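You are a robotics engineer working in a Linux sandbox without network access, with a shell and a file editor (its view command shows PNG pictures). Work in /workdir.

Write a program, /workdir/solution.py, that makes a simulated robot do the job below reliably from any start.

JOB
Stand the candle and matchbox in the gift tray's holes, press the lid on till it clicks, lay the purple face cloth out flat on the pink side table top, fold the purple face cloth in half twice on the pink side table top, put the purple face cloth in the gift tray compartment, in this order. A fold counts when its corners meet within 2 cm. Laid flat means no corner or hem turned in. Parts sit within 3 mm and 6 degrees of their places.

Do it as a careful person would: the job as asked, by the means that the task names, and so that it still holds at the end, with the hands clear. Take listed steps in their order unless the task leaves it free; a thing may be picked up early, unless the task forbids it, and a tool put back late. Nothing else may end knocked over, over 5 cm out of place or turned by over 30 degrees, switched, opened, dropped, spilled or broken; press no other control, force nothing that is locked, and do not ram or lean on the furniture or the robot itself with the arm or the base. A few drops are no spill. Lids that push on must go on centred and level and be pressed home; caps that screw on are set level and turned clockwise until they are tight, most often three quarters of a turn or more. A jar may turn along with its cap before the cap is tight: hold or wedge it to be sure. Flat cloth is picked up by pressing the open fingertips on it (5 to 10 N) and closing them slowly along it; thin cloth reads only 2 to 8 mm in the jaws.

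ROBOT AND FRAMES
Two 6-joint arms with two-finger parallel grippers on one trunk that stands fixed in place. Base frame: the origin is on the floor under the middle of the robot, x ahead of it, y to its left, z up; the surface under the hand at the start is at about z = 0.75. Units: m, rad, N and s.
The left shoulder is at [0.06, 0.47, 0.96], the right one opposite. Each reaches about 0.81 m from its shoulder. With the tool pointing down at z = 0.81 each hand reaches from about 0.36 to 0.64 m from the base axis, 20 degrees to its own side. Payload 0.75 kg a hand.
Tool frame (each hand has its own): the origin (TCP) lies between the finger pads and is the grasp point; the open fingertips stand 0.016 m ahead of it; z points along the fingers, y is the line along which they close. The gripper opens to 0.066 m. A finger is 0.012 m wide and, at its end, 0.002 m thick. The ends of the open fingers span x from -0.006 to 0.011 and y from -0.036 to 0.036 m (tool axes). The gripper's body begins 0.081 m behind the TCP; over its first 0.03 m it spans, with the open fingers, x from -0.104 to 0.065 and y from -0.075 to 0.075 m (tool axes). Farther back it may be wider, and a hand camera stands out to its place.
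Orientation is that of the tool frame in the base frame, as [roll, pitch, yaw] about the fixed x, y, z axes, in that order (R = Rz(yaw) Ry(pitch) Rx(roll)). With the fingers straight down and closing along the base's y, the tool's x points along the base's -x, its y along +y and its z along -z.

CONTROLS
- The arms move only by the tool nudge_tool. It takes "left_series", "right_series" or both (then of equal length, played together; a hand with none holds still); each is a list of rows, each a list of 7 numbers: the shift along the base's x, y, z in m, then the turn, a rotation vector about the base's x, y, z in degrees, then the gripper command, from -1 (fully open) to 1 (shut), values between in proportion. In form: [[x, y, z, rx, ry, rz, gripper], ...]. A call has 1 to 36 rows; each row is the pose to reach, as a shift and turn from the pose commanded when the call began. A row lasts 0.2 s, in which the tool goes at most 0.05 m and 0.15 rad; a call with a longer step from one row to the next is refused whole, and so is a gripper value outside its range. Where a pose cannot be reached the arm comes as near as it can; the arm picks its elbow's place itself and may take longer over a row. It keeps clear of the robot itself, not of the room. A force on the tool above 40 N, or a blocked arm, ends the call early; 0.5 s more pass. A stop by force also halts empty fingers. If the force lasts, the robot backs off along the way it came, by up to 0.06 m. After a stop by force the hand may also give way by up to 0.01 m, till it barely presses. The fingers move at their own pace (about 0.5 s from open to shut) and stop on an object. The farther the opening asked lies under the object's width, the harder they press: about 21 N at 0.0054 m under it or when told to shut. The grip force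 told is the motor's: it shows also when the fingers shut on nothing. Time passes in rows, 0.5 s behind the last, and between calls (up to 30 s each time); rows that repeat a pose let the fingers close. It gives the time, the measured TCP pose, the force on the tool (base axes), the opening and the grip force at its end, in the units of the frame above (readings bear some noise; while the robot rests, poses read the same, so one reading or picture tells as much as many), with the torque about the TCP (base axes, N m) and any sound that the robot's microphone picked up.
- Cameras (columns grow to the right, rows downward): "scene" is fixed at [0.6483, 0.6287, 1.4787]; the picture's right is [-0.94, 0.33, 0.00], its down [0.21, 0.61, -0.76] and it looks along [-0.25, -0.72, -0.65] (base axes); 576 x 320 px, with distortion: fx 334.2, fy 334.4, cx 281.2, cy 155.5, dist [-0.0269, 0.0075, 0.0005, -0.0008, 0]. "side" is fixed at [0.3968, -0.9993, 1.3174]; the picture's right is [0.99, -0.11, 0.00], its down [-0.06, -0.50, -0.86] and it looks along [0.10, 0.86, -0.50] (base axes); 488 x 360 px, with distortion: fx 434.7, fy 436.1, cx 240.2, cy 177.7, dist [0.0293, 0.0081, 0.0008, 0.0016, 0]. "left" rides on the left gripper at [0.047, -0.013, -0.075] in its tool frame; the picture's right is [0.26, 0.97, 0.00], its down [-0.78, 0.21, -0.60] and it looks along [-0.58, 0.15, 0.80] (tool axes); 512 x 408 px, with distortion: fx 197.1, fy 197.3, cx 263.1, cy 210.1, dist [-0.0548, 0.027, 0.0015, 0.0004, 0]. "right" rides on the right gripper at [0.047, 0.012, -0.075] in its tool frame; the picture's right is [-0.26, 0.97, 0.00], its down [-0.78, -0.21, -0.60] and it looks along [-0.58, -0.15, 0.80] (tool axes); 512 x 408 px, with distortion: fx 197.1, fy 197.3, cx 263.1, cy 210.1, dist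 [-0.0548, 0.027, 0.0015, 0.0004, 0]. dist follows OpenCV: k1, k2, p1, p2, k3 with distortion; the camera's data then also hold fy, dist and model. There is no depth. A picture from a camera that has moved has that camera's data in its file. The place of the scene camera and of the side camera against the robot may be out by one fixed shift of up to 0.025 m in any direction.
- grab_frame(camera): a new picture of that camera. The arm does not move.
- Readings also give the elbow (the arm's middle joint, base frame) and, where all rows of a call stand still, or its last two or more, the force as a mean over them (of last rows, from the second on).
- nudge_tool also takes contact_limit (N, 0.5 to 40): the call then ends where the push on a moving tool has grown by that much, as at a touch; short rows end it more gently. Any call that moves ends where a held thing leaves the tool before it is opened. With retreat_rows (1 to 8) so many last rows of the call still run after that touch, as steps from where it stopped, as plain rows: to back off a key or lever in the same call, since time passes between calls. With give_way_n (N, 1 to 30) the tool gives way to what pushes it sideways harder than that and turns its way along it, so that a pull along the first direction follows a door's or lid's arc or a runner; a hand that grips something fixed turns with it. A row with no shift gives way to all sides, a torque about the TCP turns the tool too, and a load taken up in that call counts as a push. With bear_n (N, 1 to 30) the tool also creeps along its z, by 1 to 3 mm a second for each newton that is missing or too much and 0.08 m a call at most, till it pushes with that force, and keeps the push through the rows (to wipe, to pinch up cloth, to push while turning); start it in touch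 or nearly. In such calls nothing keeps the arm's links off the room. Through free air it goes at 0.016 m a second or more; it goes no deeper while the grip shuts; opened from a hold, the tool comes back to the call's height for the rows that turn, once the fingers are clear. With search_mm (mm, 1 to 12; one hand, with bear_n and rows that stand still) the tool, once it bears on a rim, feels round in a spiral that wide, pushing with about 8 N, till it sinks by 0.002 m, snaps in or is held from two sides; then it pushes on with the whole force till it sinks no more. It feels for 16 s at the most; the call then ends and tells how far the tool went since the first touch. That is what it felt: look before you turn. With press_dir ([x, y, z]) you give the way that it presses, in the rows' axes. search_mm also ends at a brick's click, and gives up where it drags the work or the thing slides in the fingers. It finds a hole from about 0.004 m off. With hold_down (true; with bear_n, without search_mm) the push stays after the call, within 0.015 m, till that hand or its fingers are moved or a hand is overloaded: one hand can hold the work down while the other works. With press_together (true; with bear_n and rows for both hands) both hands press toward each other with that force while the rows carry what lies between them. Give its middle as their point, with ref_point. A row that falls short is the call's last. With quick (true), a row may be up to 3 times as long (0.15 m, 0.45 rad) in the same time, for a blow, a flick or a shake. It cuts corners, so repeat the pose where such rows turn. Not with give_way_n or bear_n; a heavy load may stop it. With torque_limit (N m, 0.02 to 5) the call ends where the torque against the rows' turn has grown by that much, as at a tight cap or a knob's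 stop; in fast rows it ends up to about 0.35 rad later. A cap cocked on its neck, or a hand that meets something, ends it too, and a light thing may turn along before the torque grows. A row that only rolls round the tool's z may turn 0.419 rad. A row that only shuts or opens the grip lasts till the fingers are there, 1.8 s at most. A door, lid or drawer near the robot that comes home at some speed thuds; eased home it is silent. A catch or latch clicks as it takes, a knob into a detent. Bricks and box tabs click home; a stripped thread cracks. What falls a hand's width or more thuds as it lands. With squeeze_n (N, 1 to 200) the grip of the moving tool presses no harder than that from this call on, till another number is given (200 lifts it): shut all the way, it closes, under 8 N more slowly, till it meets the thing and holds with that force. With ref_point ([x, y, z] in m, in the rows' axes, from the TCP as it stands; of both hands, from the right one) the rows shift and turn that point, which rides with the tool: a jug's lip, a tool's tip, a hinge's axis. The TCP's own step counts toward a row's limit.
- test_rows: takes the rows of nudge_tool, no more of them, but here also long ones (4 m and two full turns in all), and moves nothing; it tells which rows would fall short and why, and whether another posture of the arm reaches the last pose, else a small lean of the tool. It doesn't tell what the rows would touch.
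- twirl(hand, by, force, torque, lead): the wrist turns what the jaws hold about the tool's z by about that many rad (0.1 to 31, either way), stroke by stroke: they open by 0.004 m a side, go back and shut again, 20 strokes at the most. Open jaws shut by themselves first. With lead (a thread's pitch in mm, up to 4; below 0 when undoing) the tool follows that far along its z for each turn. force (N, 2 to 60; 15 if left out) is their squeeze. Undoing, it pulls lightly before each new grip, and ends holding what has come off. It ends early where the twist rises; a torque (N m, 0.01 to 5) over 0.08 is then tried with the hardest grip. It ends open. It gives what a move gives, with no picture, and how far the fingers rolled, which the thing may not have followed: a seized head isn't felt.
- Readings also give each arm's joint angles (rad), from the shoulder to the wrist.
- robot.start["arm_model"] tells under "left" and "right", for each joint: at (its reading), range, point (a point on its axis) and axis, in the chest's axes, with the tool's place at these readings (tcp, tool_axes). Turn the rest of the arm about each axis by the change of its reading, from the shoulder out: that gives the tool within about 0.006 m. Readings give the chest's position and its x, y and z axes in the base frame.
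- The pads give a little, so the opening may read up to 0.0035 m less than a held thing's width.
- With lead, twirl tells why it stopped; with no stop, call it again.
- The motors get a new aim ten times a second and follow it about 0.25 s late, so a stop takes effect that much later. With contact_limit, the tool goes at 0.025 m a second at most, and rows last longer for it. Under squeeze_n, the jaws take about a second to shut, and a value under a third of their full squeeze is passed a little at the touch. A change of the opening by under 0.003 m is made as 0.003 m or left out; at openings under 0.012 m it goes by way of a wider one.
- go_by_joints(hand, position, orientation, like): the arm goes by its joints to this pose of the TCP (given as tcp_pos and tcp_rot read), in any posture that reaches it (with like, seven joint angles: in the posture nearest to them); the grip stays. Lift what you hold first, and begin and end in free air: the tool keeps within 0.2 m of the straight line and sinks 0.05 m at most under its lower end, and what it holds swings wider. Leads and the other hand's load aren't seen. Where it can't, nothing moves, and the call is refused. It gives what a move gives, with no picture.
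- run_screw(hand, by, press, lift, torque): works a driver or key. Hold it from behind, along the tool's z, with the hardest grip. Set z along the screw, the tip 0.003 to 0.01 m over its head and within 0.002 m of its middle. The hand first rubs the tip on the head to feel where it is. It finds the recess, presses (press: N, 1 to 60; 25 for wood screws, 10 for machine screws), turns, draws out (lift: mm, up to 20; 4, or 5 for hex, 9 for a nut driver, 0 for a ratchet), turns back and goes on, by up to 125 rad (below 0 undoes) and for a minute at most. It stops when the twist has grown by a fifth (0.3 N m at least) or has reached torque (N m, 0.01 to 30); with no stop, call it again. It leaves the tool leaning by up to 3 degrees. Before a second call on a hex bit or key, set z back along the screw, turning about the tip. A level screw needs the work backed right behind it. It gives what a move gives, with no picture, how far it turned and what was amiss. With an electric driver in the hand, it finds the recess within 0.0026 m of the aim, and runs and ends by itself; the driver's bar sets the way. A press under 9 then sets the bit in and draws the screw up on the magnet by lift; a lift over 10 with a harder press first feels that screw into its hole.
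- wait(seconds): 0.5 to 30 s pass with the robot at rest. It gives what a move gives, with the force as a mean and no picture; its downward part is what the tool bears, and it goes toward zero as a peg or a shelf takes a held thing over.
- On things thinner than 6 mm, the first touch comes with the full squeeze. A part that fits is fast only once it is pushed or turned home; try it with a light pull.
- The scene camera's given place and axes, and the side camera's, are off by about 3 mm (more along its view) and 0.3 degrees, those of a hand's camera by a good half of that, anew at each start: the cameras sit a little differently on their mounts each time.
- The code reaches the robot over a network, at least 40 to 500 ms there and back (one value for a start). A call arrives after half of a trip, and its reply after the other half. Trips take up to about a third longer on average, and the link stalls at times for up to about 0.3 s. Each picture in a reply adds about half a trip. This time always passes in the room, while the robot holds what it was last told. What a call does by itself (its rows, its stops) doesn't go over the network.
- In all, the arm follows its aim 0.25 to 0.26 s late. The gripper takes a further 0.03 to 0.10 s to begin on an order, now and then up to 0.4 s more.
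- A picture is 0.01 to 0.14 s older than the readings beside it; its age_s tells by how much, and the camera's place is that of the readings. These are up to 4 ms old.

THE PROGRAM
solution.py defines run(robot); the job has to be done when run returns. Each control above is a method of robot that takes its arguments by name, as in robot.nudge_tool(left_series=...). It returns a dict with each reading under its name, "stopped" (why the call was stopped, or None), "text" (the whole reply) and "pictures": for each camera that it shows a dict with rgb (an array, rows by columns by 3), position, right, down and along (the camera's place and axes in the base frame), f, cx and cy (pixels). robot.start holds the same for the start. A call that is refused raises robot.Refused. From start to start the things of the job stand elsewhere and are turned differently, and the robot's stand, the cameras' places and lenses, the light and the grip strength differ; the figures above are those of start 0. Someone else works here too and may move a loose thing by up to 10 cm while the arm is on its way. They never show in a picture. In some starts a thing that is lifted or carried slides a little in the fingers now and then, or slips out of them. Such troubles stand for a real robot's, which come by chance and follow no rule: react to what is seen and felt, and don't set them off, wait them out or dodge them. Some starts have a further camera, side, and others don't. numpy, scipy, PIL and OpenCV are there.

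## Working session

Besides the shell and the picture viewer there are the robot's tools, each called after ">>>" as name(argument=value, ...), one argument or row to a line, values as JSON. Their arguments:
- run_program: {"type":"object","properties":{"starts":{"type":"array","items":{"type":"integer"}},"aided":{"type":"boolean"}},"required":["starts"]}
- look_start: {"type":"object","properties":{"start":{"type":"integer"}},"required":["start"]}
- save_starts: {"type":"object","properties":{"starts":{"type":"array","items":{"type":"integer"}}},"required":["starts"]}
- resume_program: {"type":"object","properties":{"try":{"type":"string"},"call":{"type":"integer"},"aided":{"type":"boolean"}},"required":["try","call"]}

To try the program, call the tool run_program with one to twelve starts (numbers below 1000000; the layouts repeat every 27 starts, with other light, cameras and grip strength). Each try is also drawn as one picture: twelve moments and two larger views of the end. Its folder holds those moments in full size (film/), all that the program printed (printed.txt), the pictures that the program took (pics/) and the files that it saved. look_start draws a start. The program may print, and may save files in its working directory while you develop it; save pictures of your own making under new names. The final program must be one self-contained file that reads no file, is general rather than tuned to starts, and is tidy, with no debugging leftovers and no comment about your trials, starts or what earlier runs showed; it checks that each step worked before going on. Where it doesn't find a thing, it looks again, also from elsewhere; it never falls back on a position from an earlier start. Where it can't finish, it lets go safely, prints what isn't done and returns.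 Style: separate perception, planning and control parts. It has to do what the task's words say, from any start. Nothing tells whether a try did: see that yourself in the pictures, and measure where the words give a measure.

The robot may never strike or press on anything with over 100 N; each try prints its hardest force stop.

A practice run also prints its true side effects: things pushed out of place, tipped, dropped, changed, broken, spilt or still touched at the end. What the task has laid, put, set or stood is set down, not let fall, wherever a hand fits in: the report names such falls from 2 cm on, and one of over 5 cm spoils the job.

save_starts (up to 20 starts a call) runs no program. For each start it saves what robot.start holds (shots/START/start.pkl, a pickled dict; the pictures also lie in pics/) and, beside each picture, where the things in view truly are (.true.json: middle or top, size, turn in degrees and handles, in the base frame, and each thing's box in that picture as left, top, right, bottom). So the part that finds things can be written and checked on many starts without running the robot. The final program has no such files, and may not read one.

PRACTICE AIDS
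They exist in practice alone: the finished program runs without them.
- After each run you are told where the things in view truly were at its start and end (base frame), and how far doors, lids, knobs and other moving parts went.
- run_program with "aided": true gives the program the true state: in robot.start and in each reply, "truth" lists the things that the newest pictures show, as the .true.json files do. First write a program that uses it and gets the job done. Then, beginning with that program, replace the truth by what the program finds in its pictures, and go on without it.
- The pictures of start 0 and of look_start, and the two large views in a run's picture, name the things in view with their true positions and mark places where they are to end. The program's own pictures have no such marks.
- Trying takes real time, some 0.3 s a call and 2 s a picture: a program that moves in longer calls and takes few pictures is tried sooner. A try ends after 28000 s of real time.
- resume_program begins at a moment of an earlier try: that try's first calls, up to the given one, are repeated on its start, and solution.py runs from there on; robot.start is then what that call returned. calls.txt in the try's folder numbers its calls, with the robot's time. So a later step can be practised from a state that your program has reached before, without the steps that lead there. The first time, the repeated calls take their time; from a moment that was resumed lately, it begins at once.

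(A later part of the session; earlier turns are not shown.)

```bash
cd /workdir && cat dev/src/44_cloth_plan.py
```

```text
@dataclass
class Pinch:
    """A way to pick up cloth: the inner finger presses on spot, and the outer one comes along inward."""

    side: str
    corner: Corner
    spot: np.ndarray
    inward: np.ndarray
    gap: float
    pose: np.ndarray


class ClothWork:
    """Brings the cloth over to the free part of the table, flattens it, folds it and packs it."""

    GAP, DEPTH, MARGIN = 0.048, 0.036, 0.011
    MOST_LEAN = 0.64
    HANG = 0.32

    def __init__(self, hands):
        self.hands, self.world = hands, hands.world
        self.chance = np.random.default_rng(0)
        self.near = None
        wall = carry(invert(self.world.table), carry(self.world.tray, at_height(rectangle(TRAY_HALF), -TABLE_Z)))
        self.origin = np.array([-TABLE_HALF[0], wall[:, 1].max()])

    def place(self, depth, across):
        """A point of the plan by its distances from the table's near edge and from the tray."""
        return carry(self.world.table, np.r_[self.origin + [depth, across], 0])[:2]

    def measure(self, points):
        """The reverse of place."""
        return carry(invert(self.world.table), at_height(points))[..., :2] - self.origin

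    # ---- Looking

    def parked(self, side):
        return self.hands.posture(side, at_height(self.place(0.1, 0.42 if side == "left" else -0.17), 0.2))

    def survey(self, layers=1):
        """The cloth's outline, from as many views as it takes."""
        hands, heights = self.hands, layer_heights(layers) + (layers > 1) * self.world.floor(self.near)
        side, other = SIDES if self.measure(self.near)[1] > -0.05 else SIDES[::-1]
        hands.gap[side] = FULL_OPENING
        hands.travel({side: hands.viewpoint(side, at_height(self.near), 0.42), other: self.parked(other)})
        views = [hands.look(side)]
        outline = Outline(views, self.near, heights)
        while outline.area and not outline.whole and len(views) < 3:
            views.append(hands.look_at(side, at_height(outline.points[outline.cut].mean(axis=0)), 0.36))
            outline = Outline(views, outline.middle, heights)
        outline.views = views
        if outline.area:
            self.near = outline.middle
        return outline

    # ---- Picking up and letting go

    def plan_pinch(self, side, corner, wanted=None, gap=GAP):
        """The pinch at a corner that the hand can make with its jaws closing nearest to a direction."""
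        first, second = unit(corner.runs)
        wanted = corner.inward if wanted is None else wanted
        options = [(share, unit(first + share * (second - first))) for share in np.linspace(0, 1, 9)]
        for share, inward in sorted(options, key=lambda option: -option[1] @ wanted):
            aside = unit(corner.inward - (corner.inward @ inward) * inward) * abs(2 * share - 1)
            spot = corner.point + self.DEPTH * inward + self.MARGIN * aside
            pinch = self.pinch_at(side, corner, spot, inward, gap)
            if pinch:
                return pinch
        return None

    def pinch_at(self, side, corner, spot, inward, gap, step=0.0):
        """A pinch that the hand can make, or None. The inner finger stands higher than the outer by step."""
        middle = spot - inward * gap / 2
        azimuth = self.world.linkage[side].azimuth(middle)
        yaw = azimuth + wrap(bearing(inward) + np.pi / 2 - azimuth, np.pi)
        if self.measure(spot)[0] < 0.008:
            return None
        for lean in sorted(np.arange(-0.4, self.MOST_LEAN + 0.01, 0.04), key=abs):
            rotation = leaning(leaning(upright(yaw), lean, yaw), np.arcsin(step / gap), bearing(inward))
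            pose = tip_pose(at_height(middle, self.world.floor(spot) + 0.003 + step / 2), rotation)
            shut = shifted(pose, np.r_[spot - middle, 0.02])
            if (self.hands.reaches(side, pose) and self.hands.reaches(side, shut)
                    and self.world.is_free(np.r_[hand_points(pose, gap), hand_points(shut, 0)])):
                return Pinch(side, corner, spot, inward, gap, pose)
        return None

    def hover(self, pinches, height=0.1):
        hands = self.hands
        hands.gap.update({pinch.side: pinch.gap for pinch in pinches})
        goals = {side: self.parked(side) for side in SIDES}
        goals.update({pinch.side: hands.within_reach(pinch.side, shifted(pinch.pose, UP * height)) for pinch in pinches})
        return hands.travel(goals)

    def look_closely(self, pinch):
        """The pinch, planned anew from the hand's own picture of its corner."""
        view = self.hands.look(pinch.side)
        corner = Outline([view], pinch.corner.point).corner_near(pinch.corner.point, 0.025)
        close = corner and pinch.corner.doubt is not None and self.plan_pinch(pinch.side, corner, pinch.inward, pinch.gap)
        self.dev_close(view, pinch, close)
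        return close or pinch

    def pick_up(self, pinches, layers=0):
        """Make the pinches, and note where the inner fingers came down. If one fails, all let go."""
        hands, sides = self.hands, [pinch.side for pinch in pinches]
        hands.touch({pinch.side: pinch.pose for pinch in pinches}, 7)
        for pinch in pinches:
            planned = pinch.spot
            pinch.spot = self.world.tip(pinch.side)[:2] + pinch.inward * pinch.gap / 2
            error = self.world.felt_height(pinch.side, 0.003 * layers) if layers else 0
            self.dev_note("TOUCH", pinch.side, np.round((pinch.spot - planned) * 1e3), round((self.world.tip(pinch.side)[2] - TABLE_Z) * 1e3), round(error * 1e3))
        hands.slide_jaws({pinch.side: pinch.inward for pinch in pinches}, 0, 7)
        hands.shift(sides, UP * 0.035)
        if not all(map(hands.holds, sides)):
            self.let_go(sides)
            return False
        return True

    def pick_up_corners(self, pinches):
        self.hover(pinches)
        return self.pick_up([self.look_closely(pinch) for pinch in pinches])

    def let_go(self, sides, sweep=np.zeros(2), gap=0.045):
        """Open the jaws, brush along the table by sweep and lift the hands."""
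        hands = self.hands
        hands.grip(sides, gap)
        poses = {side: shifted(self.world.tool(side), np.r_[sweep, 0]) for side in sides}
        hands.follow({side: [pose, shifted(pose, UP * 0.02 - 0.05 * pose[:3, 2])] for side, pose in poses.items()}, 0.02)

    def holding(self, side, point, height, yaw, lean=0.0):
        """The most upright free pose with the fingertips over a point, leaning away from the shoulder."""
        tip = at_height(point, height)
        azimuth = self.world.linkage[side].azimuth(tip)
        poses = [hand_pose(tip, yaw, angle, azimuth)
                 for angle in sorted(np.arange(-0.4, 0.95, 0.03), key=lambda angle: abs(angle - lean))]
        poses = [pose for pose in poses if self.hands.reaches(side, pose)] or [self.hands.within_reach(side, poses[-1])]
        return next((pose for pose in poses if self.world.is_free(hand_points(pose, 0.02))), poses[0])

    def holding_both(self, middle, hem, height, yaws):
        """Poses for both hands at the ends of a hem, leaning apart if they need the room."""
        for lean in np.arange(0.1, 0.8, 0.1):
            poses = {side: self.holding(side, middle + sign * hem / 2, height, yaws[side], lean)
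                     for side, sign in zip(SIDES, (1, -1))}
            if distance_between(poses) > 0.055:
                break
        return poses

    def carry_both(self, steps, pace=0.03):
        """Take both hands through a list of pose pairs. Tells whether both still hold the cloth."""
        self.hands.follow({side: [step[side] for step in steps] for side in SIDES}, pace)
        return all(map(self.hands.holds, SIDES))

    def hem(self):
        return (self.world.tip("left") - self.world.tip("right"))[:2]

    # ---- Flattening

    def lay_by_corner(self, side):
        """Lift the cloth by the one point that a hand holds, and trail it out over the free part of the table."""
        start = self.world.tip(side)[:2]
        over, first, end = (self.place(*spot) for spot in (
            ((0.06, 0.17), (0.06, 0.23), (0.27, 0.08)) if side == "right" else ((0.26, 0.33), (0.23, 0.29), (0.05, 0.08))))
        rest = self.place(0.26, -0.2) if self.measure(start)[1] < -0.2 else (start + over) / 2
        way = [(start, 0.3), (rest, 0.42), (over, 0.39), (first, 0.28), ((first + end) / 2, 0.12), (end, 0.018)]
        azimuth = self.world.linkage[side].azimuth
        self.hands.follow({side: [self.holding(side, point, height, azimuth(point)) for point, height in way]}, 0.03)
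        if self.hands.holds(side):
            self.near = (over + end) / 2
        else:
            self.near = self.world.tip(side)[:2]
        self.let_go([side])

    def stretch(self):
        """Move the hands apart until the cloth between them stops them. Returns the span."""
        spans = [np.linalg.norm(self.hem())]
        while spans[-1] < 0.28 and all(map(self.hands.holds, SIDES)):
            self.hands.shift(["left"], np.r_[0.012 * unit(self.hem()), 0], 0.004)
            spans.append(np.linalg.norm(self.hem()))
            if len(spans) > 2 and spans[-1] - spans[-2] < 0.007:
                break
        self.dev_note("STRETCH", np.round(np.array(spans) * 1e3))
        return spans[-1] - 0.004

    def spread(self):
        """Hang the cloth from both hands, pull its top edge straight and draw it over the table's edge."""
        world = self.world
        hem, start = self.hem(), (world.tip("left") + world.tip("right"))[:2] / 2
        across = self.place(0, 1) - self.place(0, 0)
        swing, span = wrap(bearing(across) - bearing(hem)), np.linalg.norm(hem)
        hang = self.place(0.14, 0.062 + min(span, 0.2) / 2)
        first = {side: yaw_of(world.tool(side)) for side in SIDES}
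        yaws = {side: np.clip(wrap(first[side] + swing), *limits)
                for side, limits in zip(SIDES, ((-1.6, 0.8), (-0.8, 1.6)))}
        steps = [self.holding_both(start + share * (hang - start),
                                   heading(bearing(hem) + share * swing) * (span - share * max(0.01, span - 0.2)), height,
                                   {side: first[side] + share * (yaws[side] - first[side]) for side in SIDES})
                 for share, height in ((0.05, 0.08), (0.3, 0.2), (0.6, 0.28), (1, self.HANG))]
        if self.carry_both(steps):
            span = self.stretch()
            far = np.clip(PLATFORM[0] + 0.347 - self.place(0, 0)[0], 0.28, 0.31)
            way = [(-0.015, 0.31), (-0.015, 0.13), (0.1, 0.04), (far - 0.03, 0.025), (far, 0.016)]
            steps = [self.holding_both(self.place(depth, 0.062 + span / 2), span * across, height, yaws)
                     for depth, height in way]
        if all(map(self.hands.holds, SIDES)) and self.carry_both(steps):
            self.near = self.place(0.16, 0.062 + span / 2)
            return self.let_go(SIDES, self.place(0.01, 0) - self.place(0, 0))
        self.dev_note("LOST")
        self.recover()

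    def recover(self):
        """Lay the cloth down after a hand has lost it."""
        holders = [side for side in SIDES if self.hands.holds(side)][:1]
        empty = [side for side in SIDES if side not in holders]
        self.hands.grip(empty, 0.045)
        self.hands.travel({side: self.parked(side) for side in empty}, 0.2)
        for side in holders:
            self.lay_by_corner(side)

    def rate_pair(self, a, b):
        """How likely it is that holding two points of the outline leads to a flat cloth."""
        length, way = np.linalg.norm(b.point - a.point), unit(b.point - a.point)
        trust = [0.0 if corner.doubt is None else 0.15 + 0.85 / (1 + (corner.doubt / 4.5) ** 4) for corner in (a, b)]
        runs = [min(1, max(corner.runs @ toward * (unit(corner.runs) @ toward > 0.97)) / length)
                for corner, toward in ((a, way), (b, -way))]
        is_hem = np.exp(-((length - CLOTH_SIDE) / 0.018) ** 2) * min(trust) * (0.5 + sum(runs))
        return 2 * is_hem + np.dot(trust, 1 + 0.7 * np.square(runs)) + 10 * min(length, 0.24) - 2.5 * (length > 0.29)

    def choose_pair(self, outline, luck):
        """Pinches for both hands at the most promising two points, or None."""
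        points = outline.corners + list(outline.edge_points())
        pairs = [(self.rate_pair(a, b) + 0.3 * unit(b.point - a.point)[1] + luck * self.chance.normal(), i, j)
                 for i, a in enumerate(points) for j, b in enumerate(points)
                 if np.linalg.norm(b.point - a.point) > 0.14 and b.point[1] > a.point[1] - 0.03]
        plan = cache(lambda side, index: self.plan_pinch(side, points[index]))
        for _, i, j in sorted(pairs, reverse=True):
            pinches = [plan("right", i), plan("left", j)]
            if all(pinches) and np.linalg.norm(pinches[0].spot - pinches[1].spot) > 0.12:
                poses = {pinch.side: shifted(pinch.pose, np.r_[pinch.inward * pinch.gap / 2, 0]) for pinch in pinches}
                if distance_between(poses, self.GAP) > 0.045:
                    return pinches
        return None

    def pinch_anywhere(self, outline):
        """A pinch at some point of the outline, or failing that inside it."""
        points = list(outline.edge_points())
        for index in self.chance.permutation(len(points)):
            point = points[index]
            for depth, side in product((self.DEPTH, 0.07), SIDES):
                pinch = self.pinch_at(side, point, point.point + depth * point.inward, point.inward, self.GAP)
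                if pinch:
                    return pinch
        raise Unfinished("the cloth is out of reach")

    def flat_corners(self, outline):
        """The cloth's corners if it lies flat, from the near right one counter-clockwise, or None."""
        if not outline.whole:
            return None
        corners = outline.box()
        sides = np.linalg.norm(corners - np.roll(corners, 1, axis=0), axis=1)
        self.dev_note("BOX", np.round(sides * 1e3), round(outline.misfit(corners) * 1e3, 1))
        if sides.min() < CLOTH_SIDE - 0.011 or outline.misfit(corners) > 0.009:
            return None
        return np.roll(corners, -np.argmin(self.measure(corners).sum(axis=1)), axis=0)

    def flatten(self):
        stale = 0
        for _ in range(24):
            outline = self.survey()
            self.dev_survey(outline)
            corners = self.flat_corners(outline)
            if corners is not None and self.fold_pinches(corners):
                return corners
            stale += 1
            pair = self.choose_pair(outline, 0.1 * stale) if stale < 5 else None
            if pair:
                if self.pick_up_corners(pair):
                    self.spread()
                continue
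            stale = 0
            singles = [self.plan_pinch(side, corner) for corner in outline.corners for side in SIDES]
            single = min(filter(None, singles), key=lambda pinch: pinch.corner.doubt + self.chance.normal(), default=None)
            single = single or self.pinch_anywhere(outline)
            if self.pick_up_corners([single]):
                self.lay_by_corner(single.side)
        raise Unfinished("the cloth does not lie flat")

    # ---- Folding

    SHEAR, OVER, OVER2, SHARE2 = 0.007, 0.003, 0.006, 0.5

    def fold_pinches(self, corners):
        """Pinches for the two near corners, closing along the sides, or None."""
        pinches = []
        for side, (near, far, other) in (("right", corners[[0, 1, 3]]), ("left", corners[[3, 2, 0]])):
            pinches.append(self.plan_pinch(side, Corner(near, np.array([other - near, far - near]), 0.0), far - near))
        return pinches if all(pinches) else None

    def arc(self, pinches, ends, way, steps):
        """Carry pinched cloth through shares of the way to its ends, at given heights. The jaws end up mirrored."""
        paths = {}
        for pinch, end in zip(pinches, ends):
            spin = 2 * wrap(bearing(way) - bearing(pinch.inward))
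            paths[pinch.side] = [self.hands.posture(pinch.side, at_height(pinch.spot + share * (end - pinch.spot), height),
                                                    turn(UP * share * spin) @ pinch.pose[:3, :3], np.r_[0.03 * way, 0.01])
                                 for share, height in steps]
        self.hands.follow(paths, 0.02)
        return {side: path[-1] for side, path in paths.items()}

    def fold_over(self, pinches, ends, way, height, aim_anew):
        """Fold pinched cloth over, aim anew when it is nearly there, and pin it while the jaws open."""
        hands, sides = self.hands, [pinch.side for pinch in pinches]
        self.arc(pinches, ends, way, [(0.12, 0.06), (0.45, 0.11), (0.78, 0.07)])
        hands.settle(self.arc(pinches, aim_anew(), way, [(0.93, height + 0.02), (1, height)]), 0.003, 1)
        self.dev_stage("low")
        hands.press(sides, 4, 1.2)
        hands.slide_jaws({side: -way for side in sides}, 0.058, 4)
        hands.shift(sides, UP * 0.07)

    def first_fold(self, corners):
        """Lay the near hem on the far one, a little to the right, as the second fold will push it back."""
        pinches = self.fold_pinches(corners)
        self.hover(pinches)
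        pinches = [self.look_closely(pinch) for pinch in pinches]
        if not self.pick_up(pinches, 1):
            return
        way = unit(corners[1] + corners[2] - corners[0] - corners[3])
        offsets = np.array([pinch.spot - pinch.corner.point for pinch in pinches])
        offsets += np.outer(self.OVER - 2 * offsets @ way, way) - self.SHEAR * left_of(way)

        def aim_anew():
            seen = [Outline([self.hands.look(pinch.side)], far).corner_near(far, 0.03)
                    for pinch, far in zip(pinches, corners[1:3])]
            return [corner.point if corner else far for corner, far in zip(seen, corners[1:3])] + offsets

        self.near = corners.mean(axis=0) + way * CLOTH_SIDE / 4
        self.fold_over(pinches, corners[1:3] + offsets, way, 0.018, aim_anew)

    def second_fold(self, corners):
        """Lay the strip's left end on its right one."""
        start, end = corners[[3, 0]] + self.SHARE2 * (corners[[2, 1]] - corners[[3, 0]])
        way = unit(end - start)
        pinch = self.pinch_at("left", None, start + 0.042 * way, way, 0.056, 0.005)
        if not pinch:
            return
        self.hover([pinch])
        self.hands.look("left")
        if not self.pick_up([pinch]):
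            return
        offset = pinch.spot - start
        end = end + offset + (self.OVER2 - 2 * offset @ way) * way

        def aim_anew():
            outline = Outline([self.hands.look("left")], end, layer_heights(2))
            self.dev_note("AGAIN2", round(outline.edge_shift(corners[:2], way) * 1e3))
            return [end + way * outline.edge_shift(corners[:2], way)]

        self.near = corners.mean(axis=0) + way * CLOTH_SIDE / 4
        self.fold_over([pinch], [end], way, 0.026, aim_anew)

    # ---- Packing

    PACK_DEPTH, PACK_STEP, PACK_SHARE = 0.052, 0.018, 0.6

    def slide(self, side, corners, goal):
        """Press the open fingers on the folded cloth, and draw it to a place and square to the tray."""
        hands, middle = self.hands, corners.mean(axis=0)
        spin = wrap(bearing(self.world.tray[:, 0]) - bearing(corners[1] + corners[2] - corners[0] - corners[3]), np.pi / 2)
        hands.gap[side] = FULL_OPENING
        pose = hands.posture(side, at_height(middle, self.world.floor(middle) + 0.016), spare=np.r_[goal - middle, 0])
        self.hover([Pinch(side, None, middle, None, FULL_OPENING, pose)], 0.04)
        hands.touch({side: pose}, 3)
        hands.drag(side, np.r_[goal - middle, 0, UP * spin], 3)
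        hands.shift([side], UP * 0.07)
        self.near = goal

    def pack(self, corners):
        """Pinch all layers at their loose edge, and draw them over the tray's wall into the compartment."""
        hands, middle = self.hands, corners.mean(axis=0)
        way = unit(corners[2] + corners[3] - corners[0] - corners[1])
        spot = corners[0] + self.PACK_SHARE * (corners[1] - corners[0]) + self.PACK_DEPTH * way
        pinch = self.pinch_at("right", None, spot, way, FULL_OPENING, self.PACK_STEP)
        if not pinch:
            return
        self.hover([pinch])
        self.dev_view("hover", hands.look("right"))
        if not self.pick_up([pinch]):
            return
        self.dev_stage("pinched")
        self.near = self.world.in_tray(COMPARTMENT)[:2]
        goal = self.near + pinch.spot - middle
        steps = [(pinch.spot, 0.06), ((pinch.spot + goal) / 2, 0.07), (goal + 0.03 * way, 0.06), (goal, 0.035)]
        hands.follow({"right": [hands.posture("right", at_height(*step), pinch.pose[:3, :3]) for step in steps]}, 0.015)
        self.dev_stage("down")
        hands.grip(["right"], FULL_OPENING, 4, {"right": np.r_[-way * 0.03, 0.004]})
        hands.shift(["right"], UP * 0.08)
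```

```bash
cd /workdir && cat dev/plib.py dev/e13.py dev/harness.py dev/pr.sh dev/t36.py dev/lib.py
```

```text
def spy(cls, name, after=None, before=None):
    f = getattr(cls, name)
    def g(self, *a, **k):
        if before: before(self, *a, **k)
        r = f(self, *a, **k)
        if after: after(self, r, *a, **k)
        return r
    setattr(cls, name, g)
def mm(v, d=0): return str(np.round(np.asarray(v) * 1e3, d).tolist()).replace('.0,', ',').replace('.0]', ']').replace(' ', '')
def tr_rel(word):
    t, y = truth(word), truth('gift tray')
    P = on_table(*y['centre'][:2], np.radians(y['yaw'] + 90))
    return carry(invert(P), np.array(t['centre'])), t
def _track(self, r, pose, *a, **k):
    rel, t = tr_rel(self.solid.name)
    note('TRACK', self.solid.name, 'score %.2f share %.2f tray %.2f' % (*self.last, getattr(self.view, 'tray_match', -1)), None if r is None else (mm(twist_between(pose, r), 1), 'est-true', mm(carry(invert(self.world.tray), r[:3, 3]) - rel, 1), 'tilt', round(float(np.degrees(np.arccos(min(1, r[2, 2])))), 1), t['tilt']))
spy(Sighting, 'track', _track)
spy(PartWork, 'plan_grasp', lambda s, r, solid, pose: note('GRASP', solid.name, 'lean %.2f yaw %.0f gap %.3f room %.3f' % (np.arccos(-r[0][2, 2]), np.degrees(yaw_of(r[0])), r[1], room_over(hand_points(*r), s.obstacles(solid)))))
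for _n in ('pick_up', 'put_in', 'is_seated'):
    spy(PartWork, _n, lambda s, r, solid, n=_n: note('R', n, solid.name, r, 'call', s.hands.robot.n, mm(tr_rel(solid.name)[0] - np.r_[FITS[solid].place, 0]), truth(solid.name)['tilt'], truth(solid.name)['yaw']))
spy(PartWork, 'foot', lambda s, r, solid: note('FOOT', round(r * 1e3, 1), mm(carry(invert(s.world.tray), (s.world.tool('right') @ s.held)[:3, 3])[:2] - FITS[solid].place, 1)))
spy(Hands, 'settle', lambda s, r, goals, *a: note('SETTLED', *[mm(twist_between(s.world.tool(h), g), 1) for h, g in goals.items()]))
spy(PartWork, 'is_seated', lambda s, r, solid: note('R seen', round(s.dev[0], 2), mm(s.dev[1], 1)))
def run(robot):
    w = World(robot.start); hands = Hands(robot, w); take_stock(hands)
    pw = PartWork(hands)
    for spot in lookouts(w)[:2]: pw.look_round(spot)
    for solid in FITS:
        hands.heard = ''; pw.fit(solid)
    pw.press_lid(); hands.travel({'right': hands.viewpoint('right', w.in_tray(ROUND_HOLE), 0.3)}); hands.look('right')
    note('R END', hands.heard, *[(mm(tr_rel(s.name)[0] - np.r_[FITS[s].place, 0]), truth(s.name)['tilt']) for s in FITS], truth('matchbox')['yaw'], truth('gift tray')['yaw'])


# ============================ development harness (never in the final file) ============================
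import os as _os, pickle as _pk, sys as _sys, time as _tm, traceback as _tb
_TRUTH = {}
_LOGF = None
def note(*a):
    print(*a, file=_LOGF, flush=True)
def truth(word):
    return next((t for n, t in _TRUTH.items() if word in n and 'compartment' not in n), None)
def true_pose(word):
    t = truth(word)
    return frame(turn(UP * np.radians(t['yaw'])), t['centre'])
class _Spy:
    def __init__(s, robot):
        s._r, s.log, s.Refused, s.start, s.n = robot, [], robot.Refused, robot.start, 0
        s._keep('start', {}, robot.start)
    def _keep(s, name, kw, r):
        for t in r.get('truth', []) or []: _TRUTH[t['name']] = t
        r = dict(r)
        r['pictures'] = {c: dict(p, rgb=cv2.imencode('.png', np.ascontiguousarray(p['rgb']))[1]) for c, p in r.get('pictures', {}).items()}
        s.log.append((name, kw, r))
    def __getattr__(s, name):
        f = getattr(s._r, name)
        def call(**kw):
            r = f(**kw); s.n += 1
            s._keep(name, kw, r)
            if name == 'nudge_tool':
                o = {k: v for k, v in kw.items() if 'series' not in k}
                d = ' | '.join(f"{h[0]} n{len(kw[h+'_series'])} {np.round(np.array(kw[h+'_series'][-1][:3])*1e3,1)} g{kw[h+'_series'][-1][6]:.2f} -> {r[h+'_tcp_pos']} F{r[h+'_wrist_force']} w{r[h+'_width']} {r[h+'_finger_force']}" for h in SIDES if h + '_series' in kw)
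                extra = [l for l in r['text'].split('\n') if not l.startswith(('left_', 'right_', 'chest', 't:')) and 'joints allow' not in l]
                note(f"  #{s.n} t{r['t']}", d, o or '', 'STOP ' + r['stopped'] if r['stopped'] else '', ' '.join(extra)[:400])
            else: note(f"  #{s.n} {name}", kw)
            return r
        return call
START = int(_os.getcwd().split('start')[-1].split('_')[0]) if 'start' in _os.getcwd() else -1
_main = run
def run(robot):
    global _LOGF
    _LOGF = open('trace.txt', 'w'); np.set_printoptions(precision=4, suppress=True, linewidth=200)
    spy = _Spy(robot); t0 = _tm.time()
    try:
        _main(spy)
    except Exception:
        note(_tb.format_exc()); print(_tb.format_exc().strip().split(chr(10))[-1])
    finally:
        _pk.dump(spy.log, open('log.pkl', 'wb')); print('calls', spy.n, 'real', round(_tm.time() - t0))
for d in runs/$1_start$2*; do echo "== $d"; grep -hE "^(R |FOOT|GRASP$3)|heard|STOP" $d/trace.txt | uniq | sed -E 's/^  (#[0-9]+).*(bear_n.: [0-9]+).*(heard.*)/\1 \2 \3/; s/^  (#[0-9]+).*(STOP.{60}).*/\1 \2/; s/^R //; s/ call / #/; s/FOOT /F/; s/ gap [0-9.]+//' | tr '\n' '|' | sed 's/|GRASP/\nGRASP/g'; echo; done
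exec(open('/workdir/dev/lib.py').read())
ims=[]
for run in sys.argv[2:]:
    log=load(run); wd=0; L=[]
    for i,(n,k,r) in enumerate(log):
        wd=r.get('right_width',wd)
        if n=='grab_frame' and abs(wd-float(sys.argv[1]))<0.0006 and 'right' in r['pictures']:
            L.append(cv2.resize(np.ascontiguousarray(r['pictures']['right']['rgb'][40:300,130:330,::-1]),None,fx=1.5,fy=1.5,interpolation=cv2.INTER_CUBIC))
    ims+=[L[0],L[-1]]
mont(ims,'dev/m.png',6,1)
import sys,glob,json,pickle,time
for _f in sorted(glob.glob('/workdir/dev/src/*.py')): exec(compile(open(_f).read(),_f,'exec'))
np.set_printoptions(precision=2,suppress=True,linewidth=200)
sys.path.insert(0,'/workdir/dev')
from mont import mont
def load(run):
    log=pickle.load(open(glob.glob(f'/workdir/runs/{run}*/log.pkl')[0] if '/' not in run else run,'rb'))
    for n,k,r in log:
        for p in r['pictures'].values(): p['rgb']=cv2.imdecode(p['rgb'],1)
    return log
class Replay:
    """Feeds a run's logged replies to a program."""
    class Refused(Exception): pass
    class End(Exception): pass
    def __init__(s,log,hook=None):
        s.log=log; s.n=0; s.start=log[0][2]; s.truth={}; s._t(s.start)
    def _t(s,r):
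        for t in r.get('truth',[]) or []: s.truth[t['name']]=t
    def __getattr__(s,name):
        def call(**kw):
            s.n+=1
            if s.n>=len(s.log) or s.log[s.n][0]!=name: raise Replay.End(f'{s.n} {name}')
            s._t(s.log[s.n][2]); return s.log[s.n][2]
        return call
def bgr(v,scale=1):
    return cv2.resize(np.ascontiguousarray(v.rgb[...,::-1]),None,fx=scale,fy=scale,interpolation=cv2.INTER_CUBIC)
def draw(im,uv,col,scale=1,closed=True,dots=False):
    P=np.round(((np.asarray(uv)+0.5)*scale-0.5)*16).astype(np.int32)
    if dots:
        for p in P: cv2.circle(im,tuple(map(int,p)),16,col,-1,cv2.LINE_AA,4)
    else: cv2.polylines(im,[P],closed,col,1,cv2.LINE_AA,4)
def crop(im,c,r):
    c=np.round(c).astype(int); p=cv2.copyMakeBorder(im,r,r,r,r,cv2.BORDER_CONSTANT)
    c=np.clip(c,0,[im.shape[1]-1,im.shape[0]-1])
    return p[c[1]:c[1]+2*r,c[0]:c[0]+2*r].copy()
def plan_image(views,near,reach=0.25,cell=0.001,height=0.004):
    """Rectified picture, x up and y to the left; returns it and a function from plan to pixels."""
    span=np.arange(reach,-reach,-cell); X,Y=np.meshgrid(near[0]+span,near[1]+span,indexing='ij')
    grid=at_height(np.stack([X,Y],-1),height); im=np.zeros(X.shape+(3,),np.uint8)
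    for v in views:
        uv=v.project(grid).astype(np.float32); seen=sample(v.hidden,uv,outside=1)==0
        im[seen]=cv2.remap(np.ascontiguousarray(v.rgb[...,::-1]),uv[...,0],uv[...,1],cv2.INTER_CUBIC)[seen]
    return im,lambda p:((np.array(near[:2])+reach-np.asarray(p)[...,:2])/cell)[...,::-1]
def show_outline(views,o,near,true=None,reach=0.22,cell=0.00125):
    im,f=plan_image(views,near,reach,cell)
    if o.area:
        for c in o.corners:
            col=(0,255,0) if c.doubt<3.5 else (0,255,255) if c.doubt<5.5 else (0,0,255)
            draw(im,f(np.array([c.point+unit(c.runs[0])*0.02,c.point,c.point+unit(c.runs[1])*0.02])),col,closed=False)
            cv2.putText(im,'%.1f'%c.doubt,tuple(np.int32(f(c.point-c.inward*0.018))+[-10,4]),0,0.4,col,1)
    if true is not None:
        for k,p in enumerate(true): cv2.circle(im,tuple(np.int32(np.round(f(p)))),3,(255,255,255),1); cv2.putText(im,str(k),tuple(np.int32(f(p))+[4,-4]),0,0.35,(255,255,255),1)
    return im
def load_data(pattern):
    out=[]
    for f in sorted(glob.glob(f'/workdir/runs/{pattern}/data.pkl')):
        for i,(tag,vs,near,c) in enumerate(pickle.load(open(f,'rb'))):
            out.append((f.split('/')[-2].replace('_start','s')+f' {i} {tag}',vs,near,c))
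    return out
def unpack(vs):
    out=[]
    for d in vs:
        P=d['pose']; v=View(dict(rgb=cv2.imdecode(d['rgb'],1),right=P[:3,0],down=P[:3,1],along=P[:3,2],position=P[:3,3],f=d['focal'][0],fy=d['focal'][1],cx=d['centre'][0],cy=d['centre'][1],dist=d['dist']))
        v.hidden=np.unpackbits(d['hidden'])[:v.hidden.size].reshape(v.hidden.shape)>0; out.append(v)
    return out
```

```bash
cd /workdir && cat dev/t33.py dev/t35.py dev/fake.py | head -150; cat dev/xlib.py dev/ylib.py dev/e12.py
```

```text
"""t33.py RUNS... : replays the part steps and draws the tracks of a kind"""
exec(open('/workdir/dev/lib.py').read())
kind=sys.argv[1]; ims=[]; tr=Sighting.track
def t2(self,pose,*a,**k):
    import inspect
    r=tr(self,pose,*a,**k); caller=inspect.stack()[1].function
    if caller==kind and self.solid.name in sys.argv[2]:
        v=self.view; im=bgr(v,2.5); m=cv2.resize(self.votes,None,fx=2.5,fy=2.5,interpolation=cv2.INTER_NEAREST)
        im2=np.uint8(np.dstack([127+120*m]*3)); q,_=self.slide(pose,a[0]); q,_=self.refine(q,[0.005,0.005,1e-4,1e-4,1e-4,0.1],(6,4,3,2))
        for i in (im,im2):
            draw(i,v.project(self.solid.edges(v,pose)[0]),(0,255,0),2.5,dots=True); draw(i,v.project(self.solid.edges(v,q if r is None else r)[0]),(0,0,255),2.5,dots=True)
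            ims.append(crop(i,2.5*v.project(pose[:3,3]),int(sys.argv[3])))
        print(np.round(self.last,2),twist_between(pose,q if r is None else r)*1e3, r is not None)
    return r
Sighting.track=t2
for run in sys.argv[4:]:
    log=load(run); rp=Replay(log); w=World(rp.start); hands=Hands(rp,w)
    try:
        take_stock(hands); pw=PartWork(hands)
        for spot in lookouts(w)[:2]: pw.look_round(spot)
        for so in FITS: pw.fit(so)
    except Exception as e: print(repr(e))
mont(ims[:24],'dev/m.png',8 if int(sys.argv[3])<130 else 4,1)
exec(open('/workdir/dev/lib.py').read()); exec(open('/workdir/dev/fake.py').read())
w,hands=faked('017_start9'); pw=PartWork(hands)
for so in FITS:
    t=truth(so.name); pw.poses[so]=so.resting(t['centre'][:2],turn(UP*np.radians(t['yaw'])))
Sighting.track=lambda s,p,*a:p
pw.find=lambda so:pw.poses[so]
for so,wd in ((CANDLE,0.055),(MATCHBOX,0.014),(LID,0.056)):
    hands.robot.width=wd; print(pw.pick_up(so),hands.robot.n); pw.put_in(so); print(pw.is_seated(so),hands.robot.n,hands.robot.short, np.degrees(yaw_of(w.tool('right'))))
try: pw.press_lid()
except Unfinished as e: print(e)
"""A kinematic stand-in, to catch exceptions offline: exec after lib.py."""
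exec(open('/workdir/dev/xlib.py').read()); exec(open('/workdir/dev/ylib.py').read())
import pickle as _pk
_TRUTH={}
note=print
def truth(word): return next((t for n,t in _TRUTH.items() if word in n and 'compartment' not in n),None)
keep=snap=lambda *a:None
class Fake:
    class Refused(Exception): pass
    def __init__(s,w,log,width=0.004): s.w,s.start,s.n,s.width=w,log[0][2],0,width; s.r=dict(s.start); s.short=[]; s._sync()
    def _sync(s):
        for h in SIDES:
            s.r[h+'_tcp_pos']=s.w.reading[h][:3,3]; s.r[h+'_tcp_rot']=Rotation.from_matrix(s.w.reading[h][:3,:3]).as_euler('xyz'); q=np.zeros(7); q[s.w.linkage[h].real]=s.w.angles[h]; s.r[h+'_joint angles']=q
    def nudge_tool(s,**kw):
        s.n+=1; s._sync(); s.r=dict(s.r,stopped=None,text='')
        for h in SIDES:
            if h+'_series' in kw:
                rows=np.array(kw[h+'_series']); assert 1<=len(rows)<=36
                d=np.diff(np.r_[np.zeros((1,7)),rows],axis=0); assert np.linalg.norm(d[:,:3],axis=1).max()<=0.05
                L=s.w.linkage[h]; q=s.w.angles[h]
                for r in rows:
                    P=twisted(s.w.reading[h],np.r_[r[:3],np.radians(r[3:6])]); q=L.inverse(P,q); e=np.linalg.norm(twist_between(L.forward(q)[0],P))
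                    if e>0.012: s.short.append((s.n,h,round(e,3)))
                s.r[h+'_tcp_pos']=P[:3,3]; s.r[h+'_tcp_rot']=Rotation.from_matrix(P[:3,:3]).as_euler('xyz'); Q=np.zeros(7); Q[L.real]=q; s.r[h+'_joint angles']=Q
                s.r[h+'_width']=max((1-rows[-1,6])/2*0.066,s.width)
        return s.r
    def grab_frame(s,camera):
        s.n+=1; p=dict(s.start['pictures'][camera])
        if camera in SIDES:
            P=s.w.reading[camera]@s.w.told_mount[camera]; p.update(right=P[:3,0],down=P[:3,1],along=P[:3,2],position=P[:3,3])
        return dict(s.r,pictures={camera:p})
def faked(run):
    log=load(run); rp=Replay(log); _TRUTH.update(rp.truth)
    for _,_,r in log[:12]:
        for t in r.get('truth',[]) or []: _TRUTH[t['name']]=t
    w,hands=startup(rp); hands.robot=Fake(w,log); w.register=lambda *a,**k:None
    return w,hands
def startup(robot):
    w = World(robot.start); hands = Hands(robot, w); s = robot.start
    first = [w.hand_view(h, s['pictures'][h]) for h in SIDES]
    views = [View(s['pictures']['scene'])] + first
    w.find_table(views); w.find_tray(views)
    hands.travel({'left': hands.viewpoint('left', w.in_tray([0, 0.12]), 0.33), 'right': hands.viewpoint('right', w.in_tray([0.0, -0.2]), 0.4)})
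    second = [w.hand_view(h, hands.picture(h)) for h in SIDES]
    note('calibrate', w.calibrate(first + second))
    for v in second: w.register([v])
    note('orient', w.orient_tray(second[1]), w.state[30:], truth('tray'))
    hands.travel({'left': hands.posture('left', np.array([0.38, 0.33, 0.98])), 'right': hands.viewpoint('right', w.in_tray([0.17, -0.02]), 0.4)})
    hands.look('right'); note(w.state[30:])
    return w, hands
DATA = []
def cloth_truth(hands=None, tag='', cam='scene'):
    if hands: hands.picture(cam)
    c = truth('cloth')
    note('CLOTH', tag, c['lies_open'], c['top_z'], c['own_corners'])
    return np.array(c['own_corners'])
def keep(tag, views, near):
    c = truth('cloth')
    DATA.append((tag, [dict(rgb=cv2.imencode('.png', v.rgb)[1], pose=v.pose, focal=v.focal, centre=v.centre, dist=v.distortion, hidden=np.packbits(v.hidden)) for v in views], np.array(near), c))
    _pk.dump(DATA, open('data.pkl', 'wb'))
class _Replay:
    def __init__(s, log): s.log, s.n, s.start = log, 0, log[0][2]
    def __getattr__(s, name):
        def call(**kw):
            s.n += 1; return s.log[s.n][2]
        return call
def resume(robot, run, n):
    log = _pk.load(open(f'/workdir/runs/{run}/log.pkl', 'rb'))
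    for _, _, r in log:
        for p in r['pictures'].values(): p['rgb'] = cv2.imdecode(p['rgb'], 1)
        for t in r.get('truth', []) or []: _TRUTH.setdefault(t['name'], t)
    rp = _Replay(log); w, hands = startup(rp)
    for name, kw, r in log[rp.n + 1:n + 1]:
        for t in r.get('truth', []) or []: _TRUTH[t['name']] = t
        if name == 'nudge_tool':
            w.take_readings(r)
            for s in SIDES:
                if s + '_series' in kw: hands.gap[s] = (1 - kw[s + '_series'][-1][6]) / 2 * FULL_OPENING
        elif kw.get('camera') in SIDES: w.register([w.hand_view(kw['camera'], r['pictures'][kw['camera']])])
    hands.robot = robot; robot.start = log[0][2]
    return w, hands
def snap(hands, cam, tag):
    p = hands.picture(cam); w = hands.world
    SNAPS.append((tag, cam, cv2.imencode('.png', np.ascontiguousarray(p['rgb'][..., ::-1]))[1], View(p).project(np.array([w.tip(s) for s in SIDES if w.tip(s)[2] <= min(w.tip(t)[2] for t in SIDES) + 0.02 or hands.gap[s] == 0]) - UP * 0.03), truth('cloth')))
    _pk.dump(SNAPS, open('snaps.pkl', 'wb'))
SNAPS = []
def _T(): return np.array(truth('cloth')['own_corners'])
def _close(self, view, pinch, close):
    T = _T()[:, :2]; e = T - pinch.corner.point; k = np.argmin(np.linalg.norm(e, axis=1))
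    note('CLOSE', pinch.side, 'corner', k, np.round(e[k] * 1e3), None if not close else (np.round((T[k] - close.corner.point) * 1e3), round(float(close.corner.doubt), 1)), 'lean', round(float(np.arccos(-pinch.pose[2, 2])), 2), 'yaw', round(float(np.degrees(yaw_of(pinch.pose)))))
def _survey(self, o, tag='survey'):
    keep(tag, o.views, self.near); c = truth('cloth'); note('SURVEY', tag, len(o.views), c['lies_open'], c['top_z'], np.round(self.measure(_T()[:, :2]) * 1e3).ravel())
def _held(self, paths):
    self.tips = {s: self.world.tip(s) for s in paths}
    if getattr(self, 'snapping', 0): snap(self.hands, list(paths)[-1], f'{START} held')
ClothWork.dev_close, ClothWork.dev_survey, ClothWork.dev_held = _close, _survey, _held
ClothWork.dev_note = lambda self, *a: note(*a)
def order(self, c): return np.roll(c, -np.argmin(self.measure(c).sum(axis=1)), axis=0)
def _stage(self, tag, ends=None):
    if not getattr(self, 'snapping', 0): return
    snap(self.hands, getattr(self, 'snapcam', 'scene'), f'{START} {tag}')
    T = self.measure(_T()[self.idx, :2]); z = _T()[self.idx, 2] - 0.75
    tips = [np.r_[self.measure(self.world.tip(s)[:2]), self.world.tip(s)[2] - 0.75] for s in SIDES[::-1]]
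    note('STAGE', tag, 'corners', *np.int32(np.c_[T, z] * 1e3), 'tips', *np.int32(np.array(tips) * 1e3), np.round([self.world.opening[s] * 1e3 for s in SIDES[::-1]], 1), '' if ends is None else np.int32(self.measure(np.array(ends)) * 1e3).ravel())
ClothWork.dev_stage = _stage
ClothWork.dev_view = lambda self, tag, view: keep(tag, [view], self.near)
def spread4():
    T = _T(); return round(float(np.linalg.norm(T[:, None, :2] - T[:, :2], axis=2).max() * 1e3))
def ident(cw, corners):
    T0 = _T(); cw.idx = [np.argmin(np.linalg.norm(T0[:, :2] - c, axis=1)) for c in corners]
def rel(cw):
    T = _T()[cw.idx]; T = np.c_[cw.measure(T[:, :2]) - cw.measure(T[1, :2]), T[:, 2] - 0.75]
    return ' '.join(str(np.int32(np.round(T[k] * 1e3))) for k in (0, 3, 2))
def run(robot):
    w, hands = startup(robot); cw = ClothWork(hands); cw.near = _T()[:, :2].mean(0); rng = np.random.default_rng(START)
    for loop in range(6):
        if robot.n > 800: break
        cw.snapping = 0; corners = cw.flatten(); ident(cw, corners)
        note('FLAT', robot.n, truth('cloth')['lies_open'])
        cw.SHEAR = (0.0, 0.007, 0.014)[(START + loop) % 3]; cw.OVER2 = rng.choice([0.002, 0.008]); cw.SHARE2 = rng.choice([0.5, 0.7])
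        cw.PACK_STEP, cw.PACK_SHARE = rng.choice([0.014, 0.02]), rng.choice([0.55, 0.75])
        cw.first_fold(corners); o = cw.survey(2); cw.dev_survey(o, 'f1'); T = _T()[cw.idx]; box = order(cw, o.box())
        e = cw.measure(T[[0, 3], :2]) - cw.measure(T[[1, 2], :2])
        note('R FOLD1', cw.SHEAR, *np.int32(np.round(e * 1e3)))
        if np.abs(e).max() > 0.03: continue
        cw.second_fold(box); o = cw.survey(4); cw.dev_survey(o, 'f2'); note('R FOLD2', cw.OVER2, cw.SHARE2, rel(cw), spread4())
        if spread4() > 45: continue
        cw.slide('left', order(cw, o.box()), cw.place(cw.measure(w.in_tray(COMPARTMENT)[:2])[0], 0.118))
        o = cw.survey(4); cw.dev_survey(o, 'slid'); note('R SLID', spread4())
        cw.snapping = 1; cw.pack(order(cw, o.box())); o = cw.survey(4); cw.dev_survey(o, 'packed')
        note('R PACK', cw.PACK_STEP, cw.PACK_SHARE, rel(cw), spread4(), 'at', np.int32((np.array(truth('cloth')['centre'][:2]) - w.in_tray(COMPARTMENT)[:2]) * 1e3))
```

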